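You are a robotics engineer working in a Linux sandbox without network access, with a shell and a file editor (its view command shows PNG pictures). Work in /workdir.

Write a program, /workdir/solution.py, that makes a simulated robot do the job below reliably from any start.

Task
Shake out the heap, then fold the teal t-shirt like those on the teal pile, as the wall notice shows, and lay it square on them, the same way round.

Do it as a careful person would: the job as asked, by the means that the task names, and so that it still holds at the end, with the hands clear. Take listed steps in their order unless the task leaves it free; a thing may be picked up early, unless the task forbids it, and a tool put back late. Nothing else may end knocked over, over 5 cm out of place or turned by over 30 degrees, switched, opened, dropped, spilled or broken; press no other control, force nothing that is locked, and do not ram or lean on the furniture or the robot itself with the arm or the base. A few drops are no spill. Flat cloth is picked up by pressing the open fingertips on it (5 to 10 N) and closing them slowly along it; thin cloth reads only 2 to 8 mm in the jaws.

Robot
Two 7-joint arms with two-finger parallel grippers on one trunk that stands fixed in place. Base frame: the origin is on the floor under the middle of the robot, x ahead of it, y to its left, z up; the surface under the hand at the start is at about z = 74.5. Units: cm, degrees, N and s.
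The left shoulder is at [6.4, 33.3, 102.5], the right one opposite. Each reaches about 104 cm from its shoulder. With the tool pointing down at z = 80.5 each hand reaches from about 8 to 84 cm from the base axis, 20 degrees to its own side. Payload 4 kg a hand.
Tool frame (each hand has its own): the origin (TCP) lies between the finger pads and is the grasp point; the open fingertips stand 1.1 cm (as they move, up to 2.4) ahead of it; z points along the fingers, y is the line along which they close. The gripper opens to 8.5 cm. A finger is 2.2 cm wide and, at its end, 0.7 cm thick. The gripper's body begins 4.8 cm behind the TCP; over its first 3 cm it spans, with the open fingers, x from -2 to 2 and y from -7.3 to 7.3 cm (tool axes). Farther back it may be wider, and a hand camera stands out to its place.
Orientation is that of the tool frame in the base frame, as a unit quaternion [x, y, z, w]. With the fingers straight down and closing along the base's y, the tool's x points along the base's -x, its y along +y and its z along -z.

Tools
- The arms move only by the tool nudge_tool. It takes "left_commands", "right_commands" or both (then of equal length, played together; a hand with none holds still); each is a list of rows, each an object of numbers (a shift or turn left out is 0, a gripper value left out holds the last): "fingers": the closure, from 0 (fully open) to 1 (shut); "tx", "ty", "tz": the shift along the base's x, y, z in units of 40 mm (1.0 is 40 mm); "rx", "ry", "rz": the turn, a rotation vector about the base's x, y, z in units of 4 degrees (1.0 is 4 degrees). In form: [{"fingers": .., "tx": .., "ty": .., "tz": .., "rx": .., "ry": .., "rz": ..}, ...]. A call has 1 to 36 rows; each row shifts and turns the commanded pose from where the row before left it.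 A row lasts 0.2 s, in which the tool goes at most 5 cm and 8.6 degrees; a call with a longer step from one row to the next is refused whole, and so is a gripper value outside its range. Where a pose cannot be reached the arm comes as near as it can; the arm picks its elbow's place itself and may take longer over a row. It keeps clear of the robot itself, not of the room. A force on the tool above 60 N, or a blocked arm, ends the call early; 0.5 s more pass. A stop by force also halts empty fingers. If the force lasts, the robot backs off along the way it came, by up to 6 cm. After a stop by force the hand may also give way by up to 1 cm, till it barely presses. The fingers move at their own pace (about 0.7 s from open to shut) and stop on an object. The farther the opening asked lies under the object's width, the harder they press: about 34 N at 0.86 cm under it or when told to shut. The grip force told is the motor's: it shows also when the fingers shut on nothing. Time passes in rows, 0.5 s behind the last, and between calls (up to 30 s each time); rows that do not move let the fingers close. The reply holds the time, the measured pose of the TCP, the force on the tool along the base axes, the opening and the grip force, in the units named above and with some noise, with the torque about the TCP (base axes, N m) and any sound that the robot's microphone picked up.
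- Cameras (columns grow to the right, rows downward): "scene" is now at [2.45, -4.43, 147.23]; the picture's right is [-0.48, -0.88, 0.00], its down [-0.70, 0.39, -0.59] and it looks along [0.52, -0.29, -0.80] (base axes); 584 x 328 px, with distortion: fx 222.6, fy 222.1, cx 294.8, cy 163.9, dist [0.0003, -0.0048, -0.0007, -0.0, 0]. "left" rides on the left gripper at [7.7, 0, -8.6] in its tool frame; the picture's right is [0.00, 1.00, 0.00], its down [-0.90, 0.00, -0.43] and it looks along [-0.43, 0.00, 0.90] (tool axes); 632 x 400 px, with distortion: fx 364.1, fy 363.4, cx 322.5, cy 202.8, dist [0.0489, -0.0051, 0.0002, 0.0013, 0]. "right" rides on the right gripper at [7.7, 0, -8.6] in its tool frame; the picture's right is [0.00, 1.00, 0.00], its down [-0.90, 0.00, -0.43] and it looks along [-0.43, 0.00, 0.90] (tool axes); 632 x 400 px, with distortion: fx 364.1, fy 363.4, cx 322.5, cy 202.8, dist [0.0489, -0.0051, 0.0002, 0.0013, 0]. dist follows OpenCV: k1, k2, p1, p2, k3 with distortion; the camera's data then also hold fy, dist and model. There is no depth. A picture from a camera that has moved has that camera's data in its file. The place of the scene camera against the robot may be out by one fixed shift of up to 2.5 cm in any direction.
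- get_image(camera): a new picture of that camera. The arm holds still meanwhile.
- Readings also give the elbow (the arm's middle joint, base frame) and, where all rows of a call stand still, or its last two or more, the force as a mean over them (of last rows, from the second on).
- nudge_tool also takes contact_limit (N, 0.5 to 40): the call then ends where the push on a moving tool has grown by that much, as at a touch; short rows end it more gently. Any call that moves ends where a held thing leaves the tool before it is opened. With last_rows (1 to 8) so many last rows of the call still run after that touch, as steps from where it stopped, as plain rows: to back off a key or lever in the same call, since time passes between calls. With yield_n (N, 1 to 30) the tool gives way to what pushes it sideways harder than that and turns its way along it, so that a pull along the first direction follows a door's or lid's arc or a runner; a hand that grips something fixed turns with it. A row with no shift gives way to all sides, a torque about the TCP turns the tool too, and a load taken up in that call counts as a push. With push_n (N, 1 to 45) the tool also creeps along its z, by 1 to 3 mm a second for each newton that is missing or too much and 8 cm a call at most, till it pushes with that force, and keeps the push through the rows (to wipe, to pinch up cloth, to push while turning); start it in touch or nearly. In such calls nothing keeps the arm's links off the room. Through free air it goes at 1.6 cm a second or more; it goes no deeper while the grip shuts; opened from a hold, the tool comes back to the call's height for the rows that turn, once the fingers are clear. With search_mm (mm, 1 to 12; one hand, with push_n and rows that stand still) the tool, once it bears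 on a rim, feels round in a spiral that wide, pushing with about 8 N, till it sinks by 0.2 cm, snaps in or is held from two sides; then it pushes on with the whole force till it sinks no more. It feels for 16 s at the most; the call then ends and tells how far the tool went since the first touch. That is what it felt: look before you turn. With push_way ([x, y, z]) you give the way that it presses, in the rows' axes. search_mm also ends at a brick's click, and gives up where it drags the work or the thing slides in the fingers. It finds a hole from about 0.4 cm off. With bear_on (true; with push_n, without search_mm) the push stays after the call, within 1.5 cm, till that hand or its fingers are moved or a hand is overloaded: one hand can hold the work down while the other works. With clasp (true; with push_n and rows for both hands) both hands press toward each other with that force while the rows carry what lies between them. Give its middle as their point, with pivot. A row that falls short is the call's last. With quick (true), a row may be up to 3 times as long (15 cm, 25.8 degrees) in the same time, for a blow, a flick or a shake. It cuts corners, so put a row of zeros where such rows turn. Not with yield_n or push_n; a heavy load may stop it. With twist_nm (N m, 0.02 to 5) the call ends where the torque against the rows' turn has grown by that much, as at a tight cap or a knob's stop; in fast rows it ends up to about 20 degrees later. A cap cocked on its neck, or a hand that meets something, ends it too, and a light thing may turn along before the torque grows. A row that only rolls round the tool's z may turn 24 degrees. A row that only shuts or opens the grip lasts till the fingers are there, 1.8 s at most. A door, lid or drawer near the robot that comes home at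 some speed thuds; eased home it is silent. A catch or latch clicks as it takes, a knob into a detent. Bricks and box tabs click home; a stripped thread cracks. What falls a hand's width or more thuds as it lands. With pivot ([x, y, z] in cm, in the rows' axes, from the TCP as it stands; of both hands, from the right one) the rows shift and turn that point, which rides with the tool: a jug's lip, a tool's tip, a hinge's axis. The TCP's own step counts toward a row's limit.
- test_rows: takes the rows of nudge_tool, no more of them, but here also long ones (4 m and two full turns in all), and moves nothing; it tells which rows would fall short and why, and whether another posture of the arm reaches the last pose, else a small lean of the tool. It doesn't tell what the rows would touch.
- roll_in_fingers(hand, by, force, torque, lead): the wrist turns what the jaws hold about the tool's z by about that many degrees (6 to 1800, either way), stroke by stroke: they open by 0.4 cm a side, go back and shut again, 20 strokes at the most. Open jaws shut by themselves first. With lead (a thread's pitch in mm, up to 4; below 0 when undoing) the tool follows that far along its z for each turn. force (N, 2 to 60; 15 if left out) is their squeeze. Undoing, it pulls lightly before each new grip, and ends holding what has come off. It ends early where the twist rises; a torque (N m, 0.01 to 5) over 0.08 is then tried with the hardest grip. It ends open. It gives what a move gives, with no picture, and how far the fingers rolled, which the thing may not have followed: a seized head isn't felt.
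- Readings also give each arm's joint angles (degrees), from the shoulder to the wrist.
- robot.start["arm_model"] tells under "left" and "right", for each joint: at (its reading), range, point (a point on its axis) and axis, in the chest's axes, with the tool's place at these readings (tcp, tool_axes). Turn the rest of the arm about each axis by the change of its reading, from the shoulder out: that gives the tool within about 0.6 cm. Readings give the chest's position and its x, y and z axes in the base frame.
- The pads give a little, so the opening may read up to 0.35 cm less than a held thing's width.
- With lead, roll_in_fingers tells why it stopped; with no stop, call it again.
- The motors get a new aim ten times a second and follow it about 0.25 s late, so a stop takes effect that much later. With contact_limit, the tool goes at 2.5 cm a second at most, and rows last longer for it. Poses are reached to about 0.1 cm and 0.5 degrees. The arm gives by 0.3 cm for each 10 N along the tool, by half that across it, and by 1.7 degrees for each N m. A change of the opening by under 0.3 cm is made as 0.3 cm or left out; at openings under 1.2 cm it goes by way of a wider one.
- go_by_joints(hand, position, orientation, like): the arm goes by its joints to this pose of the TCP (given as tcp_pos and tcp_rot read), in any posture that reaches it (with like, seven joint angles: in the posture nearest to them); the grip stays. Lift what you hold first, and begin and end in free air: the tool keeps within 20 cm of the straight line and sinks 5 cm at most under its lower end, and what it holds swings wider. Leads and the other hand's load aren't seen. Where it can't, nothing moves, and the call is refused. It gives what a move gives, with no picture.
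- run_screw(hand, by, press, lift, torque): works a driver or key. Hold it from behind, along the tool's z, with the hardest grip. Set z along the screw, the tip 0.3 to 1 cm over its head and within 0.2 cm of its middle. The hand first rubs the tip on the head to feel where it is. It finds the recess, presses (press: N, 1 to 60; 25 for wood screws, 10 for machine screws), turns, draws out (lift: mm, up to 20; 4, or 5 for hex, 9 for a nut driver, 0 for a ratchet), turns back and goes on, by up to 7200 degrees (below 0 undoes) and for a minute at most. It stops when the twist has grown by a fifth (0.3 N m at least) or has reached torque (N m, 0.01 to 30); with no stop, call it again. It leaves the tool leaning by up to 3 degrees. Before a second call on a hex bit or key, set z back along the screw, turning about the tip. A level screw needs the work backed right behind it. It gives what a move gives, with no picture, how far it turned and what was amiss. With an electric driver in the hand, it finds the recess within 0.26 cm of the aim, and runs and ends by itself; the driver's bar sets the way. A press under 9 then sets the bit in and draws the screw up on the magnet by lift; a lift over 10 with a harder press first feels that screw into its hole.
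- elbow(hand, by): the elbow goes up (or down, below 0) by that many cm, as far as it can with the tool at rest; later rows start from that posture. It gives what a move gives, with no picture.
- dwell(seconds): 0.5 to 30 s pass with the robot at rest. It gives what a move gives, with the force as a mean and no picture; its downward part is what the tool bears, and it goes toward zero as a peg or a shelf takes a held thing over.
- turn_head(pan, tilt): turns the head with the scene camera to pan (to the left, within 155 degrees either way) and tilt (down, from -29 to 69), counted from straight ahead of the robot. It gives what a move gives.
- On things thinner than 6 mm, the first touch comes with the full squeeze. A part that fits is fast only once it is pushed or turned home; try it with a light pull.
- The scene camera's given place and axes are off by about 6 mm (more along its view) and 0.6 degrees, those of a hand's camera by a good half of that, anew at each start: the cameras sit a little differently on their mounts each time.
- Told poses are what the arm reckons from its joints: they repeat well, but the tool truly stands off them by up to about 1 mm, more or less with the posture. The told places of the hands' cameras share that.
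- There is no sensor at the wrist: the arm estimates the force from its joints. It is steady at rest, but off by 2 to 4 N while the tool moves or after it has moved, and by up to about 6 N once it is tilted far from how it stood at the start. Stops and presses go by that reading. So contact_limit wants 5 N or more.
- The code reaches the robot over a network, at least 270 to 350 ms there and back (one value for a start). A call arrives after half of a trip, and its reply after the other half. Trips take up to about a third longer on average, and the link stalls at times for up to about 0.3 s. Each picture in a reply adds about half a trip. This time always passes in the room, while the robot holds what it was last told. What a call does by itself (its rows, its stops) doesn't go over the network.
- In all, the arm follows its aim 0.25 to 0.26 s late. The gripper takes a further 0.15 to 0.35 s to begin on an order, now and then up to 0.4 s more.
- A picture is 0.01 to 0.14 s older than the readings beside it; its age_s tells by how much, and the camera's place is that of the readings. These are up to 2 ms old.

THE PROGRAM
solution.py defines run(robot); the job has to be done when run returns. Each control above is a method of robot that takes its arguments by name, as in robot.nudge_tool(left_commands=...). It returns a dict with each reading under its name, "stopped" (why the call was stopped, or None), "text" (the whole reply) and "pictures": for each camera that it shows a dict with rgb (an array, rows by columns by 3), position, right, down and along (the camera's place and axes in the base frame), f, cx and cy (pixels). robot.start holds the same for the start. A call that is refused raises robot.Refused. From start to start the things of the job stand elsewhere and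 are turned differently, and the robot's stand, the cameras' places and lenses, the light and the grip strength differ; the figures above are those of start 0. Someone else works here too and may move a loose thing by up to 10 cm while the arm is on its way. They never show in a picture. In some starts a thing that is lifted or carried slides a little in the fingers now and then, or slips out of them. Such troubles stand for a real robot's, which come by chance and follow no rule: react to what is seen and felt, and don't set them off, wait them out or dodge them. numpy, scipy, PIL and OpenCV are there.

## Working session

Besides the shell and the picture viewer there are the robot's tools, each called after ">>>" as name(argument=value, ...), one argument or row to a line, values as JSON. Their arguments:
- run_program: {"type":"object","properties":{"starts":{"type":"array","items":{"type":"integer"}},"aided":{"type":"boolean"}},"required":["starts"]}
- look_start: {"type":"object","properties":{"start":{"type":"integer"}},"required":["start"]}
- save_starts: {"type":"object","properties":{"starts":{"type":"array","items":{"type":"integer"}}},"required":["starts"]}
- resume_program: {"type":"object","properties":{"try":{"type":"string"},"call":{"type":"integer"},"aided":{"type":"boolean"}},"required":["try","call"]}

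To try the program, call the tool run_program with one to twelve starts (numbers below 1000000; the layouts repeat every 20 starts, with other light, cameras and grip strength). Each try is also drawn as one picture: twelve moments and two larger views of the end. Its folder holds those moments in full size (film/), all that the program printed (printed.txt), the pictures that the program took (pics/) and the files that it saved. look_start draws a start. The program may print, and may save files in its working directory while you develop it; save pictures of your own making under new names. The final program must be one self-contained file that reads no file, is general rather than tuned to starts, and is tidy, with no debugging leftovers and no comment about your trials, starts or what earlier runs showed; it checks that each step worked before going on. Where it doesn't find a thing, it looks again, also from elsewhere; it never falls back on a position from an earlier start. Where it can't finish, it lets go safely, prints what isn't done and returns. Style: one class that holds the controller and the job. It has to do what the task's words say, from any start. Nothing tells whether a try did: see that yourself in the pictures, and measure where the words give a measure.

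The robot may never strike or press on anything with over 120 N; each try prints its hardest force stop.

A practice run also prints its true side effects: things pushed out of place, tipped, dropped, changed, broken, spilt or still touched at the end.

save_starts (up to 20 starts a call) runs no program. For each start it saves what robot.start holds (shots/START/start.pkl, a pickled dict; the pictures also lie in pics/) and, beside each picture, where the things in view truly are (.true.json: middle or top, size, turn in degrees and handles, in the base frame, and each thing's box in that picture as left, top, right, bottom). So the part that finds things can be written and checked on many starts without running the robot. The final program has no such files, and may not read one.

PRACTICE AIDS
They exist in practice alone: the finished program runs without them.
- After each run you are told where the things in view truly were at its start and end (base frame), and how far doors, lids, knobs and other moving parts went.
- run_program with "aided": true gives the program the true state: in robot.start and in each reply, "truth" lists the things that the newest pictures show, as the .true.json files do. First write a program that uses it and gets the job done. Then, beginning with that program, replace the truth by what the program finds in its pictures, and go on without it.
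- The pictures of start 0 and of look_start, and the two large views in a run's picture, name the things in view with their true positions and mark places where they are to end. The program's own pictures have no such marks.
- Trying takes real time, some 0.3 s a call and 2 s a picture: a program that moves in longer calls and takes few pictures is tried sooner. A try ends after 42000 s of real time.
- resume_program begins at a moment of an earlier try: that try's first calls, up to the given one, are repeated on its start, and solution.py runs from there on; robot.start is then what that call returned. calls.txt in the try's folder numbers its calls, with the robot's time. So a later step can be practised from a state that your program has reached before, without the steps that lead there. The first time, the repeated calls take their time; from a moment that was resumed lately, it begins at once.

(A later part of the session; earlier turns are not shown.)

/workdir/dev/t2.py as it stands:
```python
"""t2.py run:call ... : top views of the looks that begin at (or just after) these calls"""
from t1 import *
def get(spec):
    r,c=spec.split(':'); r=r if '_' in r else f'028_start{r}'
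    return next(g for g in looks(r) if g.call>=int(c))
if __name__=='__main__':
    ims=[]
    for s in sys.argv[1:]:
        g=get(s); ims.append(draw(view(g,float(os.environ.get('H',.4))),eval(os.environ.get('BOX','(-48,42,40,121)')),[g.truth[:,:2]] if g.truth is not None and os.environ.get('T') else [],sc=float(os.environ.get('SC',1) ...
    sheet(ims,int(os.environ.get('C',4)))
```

```bash
cd /workdir; cut -c1-260 runs/028_start18/log.txt | head -190
```

```text
begin 01:18:23
{'FLIP_ROLL': 50, 'FLIP_HEIGHT': 6, 'FLIP_TIMING': (0.15, 0.45, 0.8, 1, 1)}
== clear_pile
== return_pile
#2[7.6|24] look<find_pile(26) L[-28.1  38.1  16. ] F[ 1  1 -2] g8.53 q57,31,21,90,-18,46,21 R[60.1 71.  50.9] F[ 2 -1 -1] g8.53 q-90,29,8,29,-13,100,46
#3 pic right shirt [[-12.4, 63.4, 0.4], [-15.1, 73.8, 0.2], [-0.7, 64.8, 1.2], [-19.2, 65.9, 0.1]] neck [-10.   83.7   0.5] open 0.12 top 14.4
#4[10.1] joints left like[39. 30. -8. 90.  8. 46. 21.] q[45. 31.  2. 90. -3. 44.  9.] None
#5[12.4] joints right like[-99.  29. -18.  29.  18. 100.  46.] q[-99.  30. -21.  28.   6. 100.  40.] None
   fit find_pile [ 59.6  84.2 -13. ] 0.84
== hang_and_shake
#6[17.2|62] look<find_heap(15) R[-10.   69.1  51.1] F[ 2  1 -1] g8.53 q-24,21,-45,46,34,103,-50
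#7 pic right
#8[20.7] joints right like[-11.  17. -18.  46.  18. 103. -50.] q[-14.  18. -23.  47.  23. 100. -45.] None
#9[21.9|78] look<find_heap(1) R[-12.1  67.4  51.1] F[ 1  1 -1] g8.53
#10 pic right
   grips [('r', [-2.0, 67.9], [0.0, 0.0, 146.0])]
#11[26.3|144] pinch<hang_and_shake(14) R[-2.  68.  -0.3] F[ 3 -1 10] g6.11 q-33,45,-23,104,28,36,4
#12[28.4|362] pinch<hang_and_shake(6) R[-1.8 68.   1.4] F[ 2  1 -2] g0.68
#13[33.0|786] hang_and_shake<attempt(18) R[-36.   68.   80.1] F[ 2  2 -3] g0.68 q-4,16,-37,43,44,50,-28
#14[38.0|1062] hang_and_shake<attempt(12) R[-36.  68.  80.] F[ 1  2 -3] g0.68 q-3,16,-35,44,44,48,-28
#15[43.9|1417] hang_and_shake<attempt(25) L[-31.  52.  30.] F[ 0  1 -2] g8.53 q43,34,3,64,-5,53,6 R[31.  64.  11.1] F[ 2  0 -2] g0.68 q-51,23,16,113,-9,45,18
== spread_by_the_ends
#16 pic left shirt [[-32.7, 66.3, 1.5], [-7.5, 69.4, 1.2], [29.3, 61.4, 12.6], [-13.0, 65.8, 0.1]] neck [13.2 64.2  1.9] open 0.23 top 14.4 pile [ 59.9  84.2 -11. ] [ 59.4  84.6 -14. ]
   grips [('l', [-29.1, 67.1], [27.0, 31.0, 49.0])]
#17[47.5|1645] pinch<spread_by_the_ends(10) L[-28.5  67.9   0.6] F[ 0 -1  3] g6.57 q27,83,-27,27,-14,48,69
#18[50.3|1823] pinch<spread_by_the_ends(6) L[-28.3  68.    2.1] F[-1  0 -2] g0.47
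== lay_by_a_side
#19[56.2|2168] look<lay_by_a_side(21) L[-34.   56.7  15.6] F[ 2  1 -1] g0.43 q45,44,10,76,-17,25,13 R[28.3 66.1 16.8] F[ 0  0 -1] g0.68 q-65,12,-3,116,-6,42,15
#20[61.0|2429] look<lay_by_a_side(20) L[-34.   49.    4.1] F[ 2  1 -3] g0.43 q46,50,11,78,-15,32,11 R[-2.  71.9 51.1] F[2 1 0] g8.53 q-26,13,-19,53,16,95,-34
#21 pic right shirt [[-34.8, 45.8, 5.9], [-9.2, 72.7, 0.3], [31.0, 56.6, 0.2], [-14.6, 85.1, 0.1]] neck [19.7 73.1  0.2] open 0.44 top 7.4
   fit lay_by_a_side [-21.8  24.2 -39.5] 0.81
   fit lay_by_a_side [39.2 55.  91.9] 0.41
   grips [('r', [-10.3, 83.8], [4.0, 9.0, 66.0])]
#22[65.8|2659] pinch<lay_by_a_side(14) R[-10.2  84.6   0.1] F[2 0 9] g5.61 q-18,57,-9,69,22,50,-69
#23[68.0|2779] pinch<lay_by_a_side(6) R[-9.8 84.3  1. ] F[ 1 -1 -1] g1.92 q-18,56,-9,69,20,51,-68
   ! stopped in row 6 (right hand): the held thing left the tool; the commanded pose is now the measured one
#24[69.1|2841] pinch<lay_by_a_side(1) R[-9.9 84.6  1.9] F[2 1 0] g0.31
== lay_to_the_right
== find_side
#25[77.3|3317] look<find_side(33) L[-2.9 55.3 20.9] F[2 0 0] g0.43 q68,45,10,62,-11,40,2 R[  5.6 104.7  24.1] F[ 1  1 -1] g0.31 q-45,42,-20,70,26,31,-23
#26[85.6|3549] look<find_side(33) L[-28.   38.   16.1] F[ 1  1 -2] g4.53 q50,31,9,90,-9,45,13 R[-15.8  56.6  50.9] F[2 0 0] g8.53 q-5,16,-39,52,31,106,-66
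#27 pic right shirt [[13.6, 53.2, 1.2], [-18.9, 49.7, 1.3], [-33.7, 98.1, 0.1], [25.1, 105.3, 0.8]] neck [ -1.1 114.3   0.2] open 0.86 top 4.5
#28[88.3|3559] look<find_side(6) R[ 0.2 76.8 51.1] F[ 1  0 -2] g8.53
#29 pic right
#30[91.7|3570] look<find_side(6) R[-17.7  98.7  51. ] F[2 2 0] g8.53
#31 pic right
#32[94.2] joints left like[39. 31. -8. 90.  8. 45. 13.] q[40. 31. -6. 90.  4. 44.  3.] None
   fit find_side [ 3.3 52.3  3.4] 0.86
   fit find_side [ 4.1 51.   4.6] 0.81
   side -1 flat True printed 0 tucked 0.2 slack 1.9
== fold_left_side
   grips [('l', [-19.8, 53.5], [-1.0, 10.0, 93.0]), ('r', [-35.5, 96.7], [-2.0, 40.0, 93.0])]
#33[98.0|3618] pinch<take_side(14) L[-19.8  54.2   0.1] F[-1  0  4] g4.53 q51,67,-1,45,3,58,-11 R[-35.6  97.5   0.8] F[2 1 6] g4.56 q1,81,-12,28,54,49,-70
#34[100.8|3780] pinch<take_side(6) L[-19.8  54.2   1. ] F[ 3  1 -1] g0.25 R[-35.3  97.5   1.3] F[ 3  1 -2] g0.25
#35[106.3|4033] fold_left_side<fold_sides(21) L[13.4 56.  58.9] F[-1  1 -3] g0.25 q72,39,-8,29,9,47,-3 R[27.5 99.3 73.7] F[ 1  1 -1] g0.25 q-68,25,-38,31,24,58,-4
#36[111.5|4254] fold_left_side<fold_sides(21) L[-31.5  56.    3.6] F[ 0  0 -1] g0.25 q39,59,-4,59,3,42,2 R[-40.6 102.8  12.5] F[2 0 1] g0.25 q-4,76,-19,25,53,38,-46
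== find_side
#37[120.2|4474] look<find_side(35) L[-27.9  38.   16. ] F[ 2  2 -1] g2.23 q40,31,-6,90,3,45,4 R[ 2.1 55.1 50.3] F[ 3 -1  0] g8.53 q-51,-12,-36,76,3,94,-30
#38 pic right shirt [[11.1, 49.9, 0.2], [-20.2, 52.1, 1.5], [-7.9, 102.1, 1.8], [24.7, 97.2, 1.7]] neck [ -7.4 114.    0.2] open 0.77 top 3.3
#39[122.9|4483] look<find_side(6) R[-12.   76.9  51. ] F[ 0  0 -1] g8.53
#40 pic right
#41[126.4|4493] look<find_side(6) R[ 7.9 97.  51.2] F[ 1  2 -1] g8.53
#42 pic right
#43[130.1] joints right like[-39.  34. -18.  26.  18.  87. -19.] q[-40.  35. -18.  27.  17.  84. -14.] None
   fit find_side [-13.   51.4  -4.3] 0.98
   fit find_side [-16.5  50.6  -7.3] 0.89
   side 1 flat True printed 0 tucked 1.0 slack 2.5
== fold_right_side
   fold_line fold_right_side [-28.9  52.6  -3.7] 0.42
   grips [('l', [11.1, 52.1], [7.0, 16.0, 66.0]), ('r', [24.5, 94.9], [1.0, 10.0, 86.0])]
#44[134.0|4540] pinch<take_side(14) L[11.4 53.   0.3] F[-1  0  4] g4.56 q73,74,-5,31,7,56,-8 R[24.4 95.6  0.2] F[ 1 -1  8] g4.59 q-56,60,-14,64,15,48,-9
#45[136.8|4662] pinch<take_side(6) L[11.5 52.9  1.3] F[ 1  1 -2] g0.31 R[24.8 95.5  1. ] F[1 1 0] g0.37
== fold_hem
#46[144.5|4928] look<fold_hem(34) L[-27.9  37.9  16. ] F[ 1  0 -3] g2.20 q39,31,-7,90,4,44,3 R[-11.9  97.   51. ] F[ 2  2 -2] g8.53 q-16,38,-5,27,21,74,-30
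#47 pic right shirt [[-13.3, 50.1, 1.7], [-18.5, 51.4, 1.5], [-8.1, 102.3, 1.5], [-20.5, 99.3, 2.8]] neck [ -7.2 114.3   0.2] open 0.5 top 3.8
#48[147.2|4937] look<fold_hem(5) R[-12.1  77.   51.1] F[2 2 0] g8.53
#49 pic right
#50[150.5|4946] look<fold_hem(5) R[-11.9  57.1  50.9] F[2 1 0] g8.53
#51 pic right
   box fold_hem [-12.5  82.9  -2. ] [27.05, 66.32]
   fold_line <genexpr> [-26.8  50.2  -1.4] 0.4
   fold_line <genexpr> [-1.4 49.3 -4. ] 0.47
   grips [('l', [-24.7, 55.2], [0.0, 6.0, 177.0]), ('r', [-3.2, 50.2], [0.0, 6.0, 177.0])]
#52[155.3|4991] pinch<fold_hem(16) L[-24.8  55.4   0.3] F[0 0 4] g4.00 q50,73,14,30,-15,72,-85 R[-3.3 50.2  0. ] F[2 1 5] g4.09 q4,32,-1,135,28,11,10
#53[157.6|5117] pinch<fold_hem(6) L[-24.6  55.3   1.7] F[ 1  1 -2] g0.37 R[-3.  50.4  2. ] F[1 0 1] g0.25
== slide_package
#54[163.9|5505] look<find_package(25) L[-24.1  74.1   3.1] F[ 0  1 -1] g2.17 q50,78,15,27,-19,35,-83 R[-1.9 74.1  3.1] F[ 0  0 -1] g2.23 q-30,57,-10,66,1,76,65
#55[169.6|5674] look<find_package(24) L[-28.1  38.   16. ] F[ 2  1 -1] g2.17 q36,31,-12,90,8,45,0 R[-12.  60.  51.] F[ 2  1 -2] g8.53 q12,9,1,57,17,98,-52
#56 pic right shirt [[-1.6, 71.6, 0.2], [-17.7, 79.1, 0.4], [-15.2, 70.1, 1.3], [-27.9, 66.0, 2.2]] neck [-15.8  82.1   0.2] open 0.3 top 5.0
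   box find_package [-16.8  66.2  -4. ] [31.67, 36.54]
#57[174.5|5767] slide_package<attempt(13) L[-28.3  54.1   1.2] F[1 1 2] g1.89 q39,60,-9,62,9,40,0 R[-25.7  73.4   1.1] F[ 2 -1  2] g2.01 q9,53,4,77,17,41,-67
#58[175.5|5836] bear<slide_package(1) L[-28.4  54.1   1. ] F[2 0 7] g1.92 R[-25.7  73.4   1. ] F[ 2 -1  8] g2.01
== fetch_pile
#59[179.6|5981] look<find_package(16) L[-28.2  37.7  15.3] F[ 0  1 -2] g1.89 q37,32,-11,90,7,44,0 R[-22.4  66.4  50.4] F[ 1  1 -1] g8.49 q13,29,1,31,18,104,-50
#60 pic right shirt [[-7.8, 79.2, 0.2], [-25.2, 84.1, 0.4], [-21.1, 75.7, 1.2], [-33.1, 69.6, 2.1]] neck [-23.6  87.4   0.2] open 0.3 top 4.8
   box find_package [-22.   71.6   5.5] [31.93, 36.57]
#61[185.7|6001] look<find_pile(18) R[59.4 78.2 51. ] F[ 2  1 -1] g8.49 q-78,31,28,30,-26,93,46
#62 pic right
#63[189.4] joints right like[-93.  30. -18.  30.  18.  93.  46.] q[-92.  31. -18.  29.   7.  91.  36.] None
   fit find_pile [ 59.4  84.4 -13.2] 0.85
#64[194.2|6031] push_pile<move_pile(19) R[78.5 87.2  0.9] F[3 0 1] g8.49 q-77,78,14,28,15,55,-79
#65[198.9|6063] push_pile<move_pile(19) R[33.4 84.3  0.3] F[-8 -1 16] g8.80 q-64,54,-8,74,7,52,-69
#66[203.3|6082] look<find_pile(14) R[18.4 67.1 49.8] F[ 2  2 -1] g8.49 q-74,-4,-25,74,-4,87,3
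#67 pic right
   fit find_pile [19.3 77.7  6.7] 0.84
#68[209.8|6156] push_pile<move_pile(24) R[27.9 85.2 -0.8] F[1 2 0] g8.49 q-58,54,-8,76,9,50,-76
#69[213.4|6183] look<find_pile(14) R[11.3 66.7 51. ] F[ 1  2 -2] g8.49 q-59,-2,-26,70,2,90,-12
#70 pic right
   fit find_pile [10.4 72.3 13.1] 0.77
== turn_over
#71[217.2|6197] look<turn_over(7) R[-21.9  65.6  51.1] F[ 1  0 -1] g8.49
#72 pic right
#73[220.9] joints right like[  8.  29. -18.  28.  18. 110. -58.] q[  9.  29. -12.  29.  27. 107. -53.] None
   grips [('l', [-32.1, 56.7], [6.0, 23.0, 142.0]), ('r', [-36.8, 75.9], [14.0, 29.0, 100.0])]
#74[225.3|6226] pinch<turn_over(14) L[-32.3  56.3   9.3] F[ 0  1 -1] g5.55 q37,54,-1,59,-11,45,-37 R[-36.9  76.7   9.2] F[ 1  0 -2] g5.49 q14,74,-30,28,67,87,-66
   ! left hand out of reach, approached as far as the arm can: row 10 (row 10: the arm would meet the other arm; short by 0.9 cm and 2.0 degrees)
#75[226.9|6261] pinch<turn_over(4) L[-32.5  57.2   1. ] F[ 2 -1  4] g5.61 R[-37.1  76.9   1.3] F[0 0 6] g5.55
#76[228.0|6292] bear<pinch(1) L[-32.8  57.1   0.6] F[ 0 -4  8] g5.77 R[-37.3  76.9   1.1] F[-3  4 12] g5.64
#77[230.6|6463] pinch<turn_over(6) L[-32.   57.3   1.6] F[ 1  1 -1] g0.59 R[-36.2  76.6   1.2] F[2 1 1] g0.37
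#78 pic left shirt [[-7.8, 79.1, 0.2], [-25.6, 83.9, 0.6], [-21.3, 75.6, 1.2], [-33.2, 69.4, 2.1]] neck [-23.8  87.4   0.2] open 0.29 top 4.7 pile [ 9.6 71.6 16. ]
#79 pic right
#80[237.3|7044] turn_over<attempt(17) L[21.6 61.8  6. ] F[1 0 1] g0.43 q70,76,-11,31,-6,27,-22 R[22.1 81.5  6.1] F[1 2 1] g0.37 q-118,104,-93,92,51,54,-13
#81 pic left shirt [[-8.0, 72.8, 1.8], [4.4, 80.9, 4.5], [8.1, 75.5, 6.7], [14.1, 69.2, 4.0]] neck [ 4.4 86.3  4.1] open 0.28 top 8.8 pile [10.1 71.5 17. ] [11.8 73.2 13. ]
#82 pic scene
== check_stack
#83[245.1|7328] look<check_stack(25) L[-27.9  38.   15.9] F[ 0  0 -2] g2.23 q39,31,-7,90,4,45,3 R[10.6 66.3 51. ] F[ 1  1 -1] g8.53 q-102,20,-108,68,34,98,-38
#84 pic right shirt [[-8.0, 72.8, 1.8], [4.5, 80.8, 4.5], [8.1, 75.4, 6.8], [14.2, 69.2, 4.0]] neck [ 4.3 86.3  4.1] open 0.29 top 8.4
#85[251.2] joints right like[-47.  -2. -18.  68.  18.  98. -38.] q[-46.  -2. -15.  69.   3.  91. -13.] None
#86[253.6|7356] attempt(4) R[20.2 66.2 39.1] F[1 2 1] g8.53
#87 pic right shirt [[-8.0, 72.8, 1.8], [4.5, 80.8, 4.5], [8.1, 75.4, 6.8], [14.2, 69.2, 4.0]] neck [ 4.3 86.3  4.1] open 0.29 top 8.4 pile [10.1 71.5 17. ] [11.8 73.2 13. ]
#88[256.8|7366] attempt(5) R[ 0.5 66.2 39. ] F[3 2 0] g8.53
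#89 pic right
== return_pile
#90[259.8|7374] look<find_pile(4) R[10.3 66.2 51. ] F[1 2 0] g8.53
#91 pic right shirt [[-8.0, 72.8, 1.8], [4.5, 80.8, 4.5], [8.1, 75.4, 6.8], [14.2, 69.2, 4.0]] neck [ 4.3 86.3  4.1] open 0.29 top 8.4
   fit find_pile [10.6 72.  12.4] 0.64
#92[265.4|7465] push_pile<move_pile(19) R[ 0.3 69.8 -0.4] F[ 0 -1  0] g8.53 q-4,48,6,95,18,48,-129
#93[270.8|7722] push_pile<move_pile(19) R[42.1 87.5 -0.3] F[1 0 0] g8.53 q-52,62,9,61,14,59,-100
#94[276.0|7735] look<find_pile(17) R[59.4 78.4 50.9] F[1 0 0] g8.53 q-92,31,-18,29,7,91,36
#95 pic right shirt [[47.5, 91.4, 0.2], [62.3, 86.9, 4.5], [60.2, 80.9, 6.8], [58.9, 72.2, 4.0]] neck [66.6 90.5  4.1] open 0.29 top 8.3
   fit find_pile [ 57.8  77.5 -39.8] 0.67
```

```bash
cd /workdir; ls runs/028_start18 runs/028_start18/film; tail -n 12 runs/028_start18/log.txt | cut -c1-260; cat runs/028_start18/printed.txt | head; cd dev; cat st.py; BOX="(-25,45,85,110)" SC=1.4 C=2 H=4 python3 t2.py 18:84 18:95 20:100 26:84
```

```text
runs/028_start18:
calls.txt
end.json
film
film.png
log.txt
pics
printed.txt
solution.py

runs/028_start18/film:
00_0s.png
01_22s.png
02_44s.png
03_56s.png
04_77s.png
05_98s.png
06_127s.png
07_155s.png
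08_186s.png
09_210s.png
10_238s.png
11_277s.png
#87 pic right shirt [[-8.0, 72.8, 1.8], [4.5, 80.8, 4.5], [8.1, 75.4, 6.8], [14.2, 69.2, 4.0]] neck [ 4.3 86.3  4.1] open 0.29 top 8.4 pile [10.1 71.5 17. ] [11.8 73.2 13. ]
#88[256.8|7366] attempt(5) R[ 0.5 66.2 39. ] F[3 2 0] g8.53
#89 pic right
== return_pile
#90[259.8|7374] look<find_pile(4) R[10.3 66.2 51. ] F[1 2 0] g8.53
#91 pic right shirt [[-8.0, 72.8, 1.8], [4.5, 80.8, 4.5], [8.1, 75.4, 6.8], [14.2, 69.2, 4.0]] neck [ 4.3 86.3  4.1] open 0.29 top 8.4
   fit find_pile [10.6 72.  12.4] 0.64
#92[265.4|7465] push_pile<move_pile(19) R[ 0.3 69.8 -0.4] F[ 0 -1  0] g8.53 q-4,48,6,95,18,48,-129
#93[270.8|7722] push_pile<move_pile(19) R[42.1 87.5 -0.3] F[1 0 0] g8.53 q-52,62,9,61,14,59,-100
#94[276.0|7735] look<find_pile(17) R[59.4 78.4 50.9] F[1 0 0] g8.53 q-92,31,-18,29,7,91,36
#95 pic right shirt [[47.5, 91.4, 0.2], [62.3, 86.9, 4.5], [60.2, 80.9, 6.8], [58.9, 72.2, 4.0]] neck [66.6 90.5  4.1] open 0.29 top 8.3
   fit find_pile [ 57.8  77.5 -39.8] 0.67
"""st.py: groups of pictures per step.  groups(run) -> list of (step, attempt, [file numbers], lines)"""
from v2 import *
import re
def groups(run):
    fs=sorted(f for f in glob.glob(f'/workdir/runs/{run}/pics/*.png') if not os.path.basename(f).startswith('000'))
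    out=[];k=0;step=None;att=0;cur=None
    for l in open(f'/workdir/runs/{run}/log.txt'):
        if l.startswith('== '):
            step=l.split()[1]; cur=None
            if step=='hang_and_shake': att+=1
        elif re.match(r'#\d+ pic',l):
            if k>=len(fs): break
            n=os.path.basename(fs[k])[:-4];k+=1
            if cur is None: cur=types.SimpleNamespace(step=step,att=att,pics=[],fits=[],lines=[],grips=[],run=run); out.append(cur)
            cur.pics.append(n); cur.lines.append(l)
        elif l.startswith('   fit') or l.startswith('   box'):
            if out: out[-1].fits.append(l.strip())
        elif l.startswith('   grips'):
            if out: out[-1].grips+= [g[1] for g in eval(l[9:])]
            cur=None
        elif 'pinch' in l or 'push' in l: cur=None
    return out
def view(g,h=.4): return x.merged([x.top_view(pic(g.run,n),8.5,h) for n in g.pics if 'scene' not in n])
def frames(g): return [np.array(re.search(r'\[([^\]]*)\]',f).group(1).split(),float) for f in g.fits]
```

View /workdir/dev/o.png

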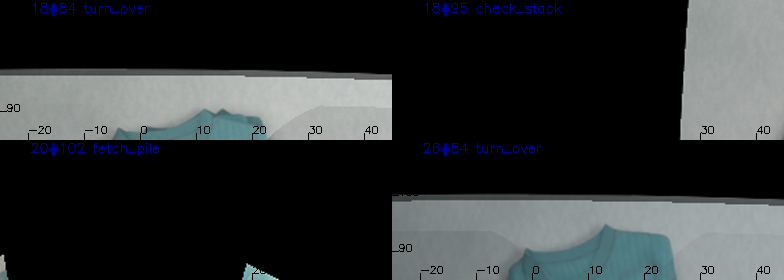

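```bash
cd /workdir/dev; BOX="(-20,90,45,108)" SC=1.6 C=2 H=4 python3 t2.py 18:84 18:91 18:95 20:104 26:84 26:94; cat v2.py | head -40
```

```text
"""viewer for the final-style code: from v2 import *; x = module of src/*"""
import glob,json,types,os,sys
import numpy as np,cv2
from PIL import Image
x=types.ModuleType('x'); exec(''.join(open(f).read() for f in sorted(glob.glob('/workdir/dev/src/[a-y]*_*.py'))),x.__dict__)
np.set_printoptions(precision=1,suppress=True,linewidth=170)
def pic(run,n):
    f=glob.glob(f'/workdir/runs/{run}/pics/{n:03d}_*.png') if isinstance(n,int) else [f'/workdir/runs/{run}/pics/{n}.png']
    p=json.load(open(f[0][:-4]+'.json')); p['rgb']=np.array(Image.open(f[0]).convert('RGB')); return p
def draw(v,box,pts=(),sc=2,label='',grid=True):
    im=np.where(v.seen[...,None],v.rgb,v.rgb*.4); im=(255*(im/255)**.75).clip(0,255).astype(np.uint8)
    c=lambda p:(np.asarray(p)-x.MAP_CORNER)*x.PIXELS
    (a,b),(d,e)=c((box[0],box[2])).astype(int),c((box[1],box[3])).astype(int); im=cv2.resize(im[b:e,a:d],None,fx=sc,fy=sc,interpolation=cv2.INTER_CUBIC)[::-1].copy()
    q=lambda p:(int((p[0]-box[0])*4*sc+sc/2),int(im.shape[0]-(p[1]-box[2])*4*sc-sc/2))
    if grid:
        for u in range(-60,100,10): cv2.line(im,q((u,box[2])),q((u,box[2]+1)),(0,0,0)); cv2.putText(im,str(u),q((u,box[2]+1)),0,.35,(0,0,0))
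        for w in range(40,121,10): cv2.line(im,q((box[0],w)),q((box[0]+1,w)),(0,0,0)); cv2.putText(im,str(w),q((box[0]+1,w)),0,.35,(0,0,0))
    for k,P in enumerate(pts):
        P=np.atleast_2d(P)
        for p in P: cv2.circle(im,q(p),1 if len(P)>8 else 3,[(255,0,0),(255,255,0),(255,0,255),(255,255,255)][k%4],-1)
    cv2.putText(im,label,(30,12),0,.45,(0,0,160)); return im
def sheet(ims,cols,out='/workdir/dev/o.png'):
    h=max(i.shape[0] for i in ims); w=max(i.shape[1] for i in ims); S=np.zeros((h*-(-len(ims)//cols),w*cols,3),np.uint8)
    for k,i in enumerate(ims): S[k//cols*h:k//cols*h+i.shape[0],k%cols*w:k%cols*w+i.shape[1]]=i
    Image.fromarray(S).save(out)
```

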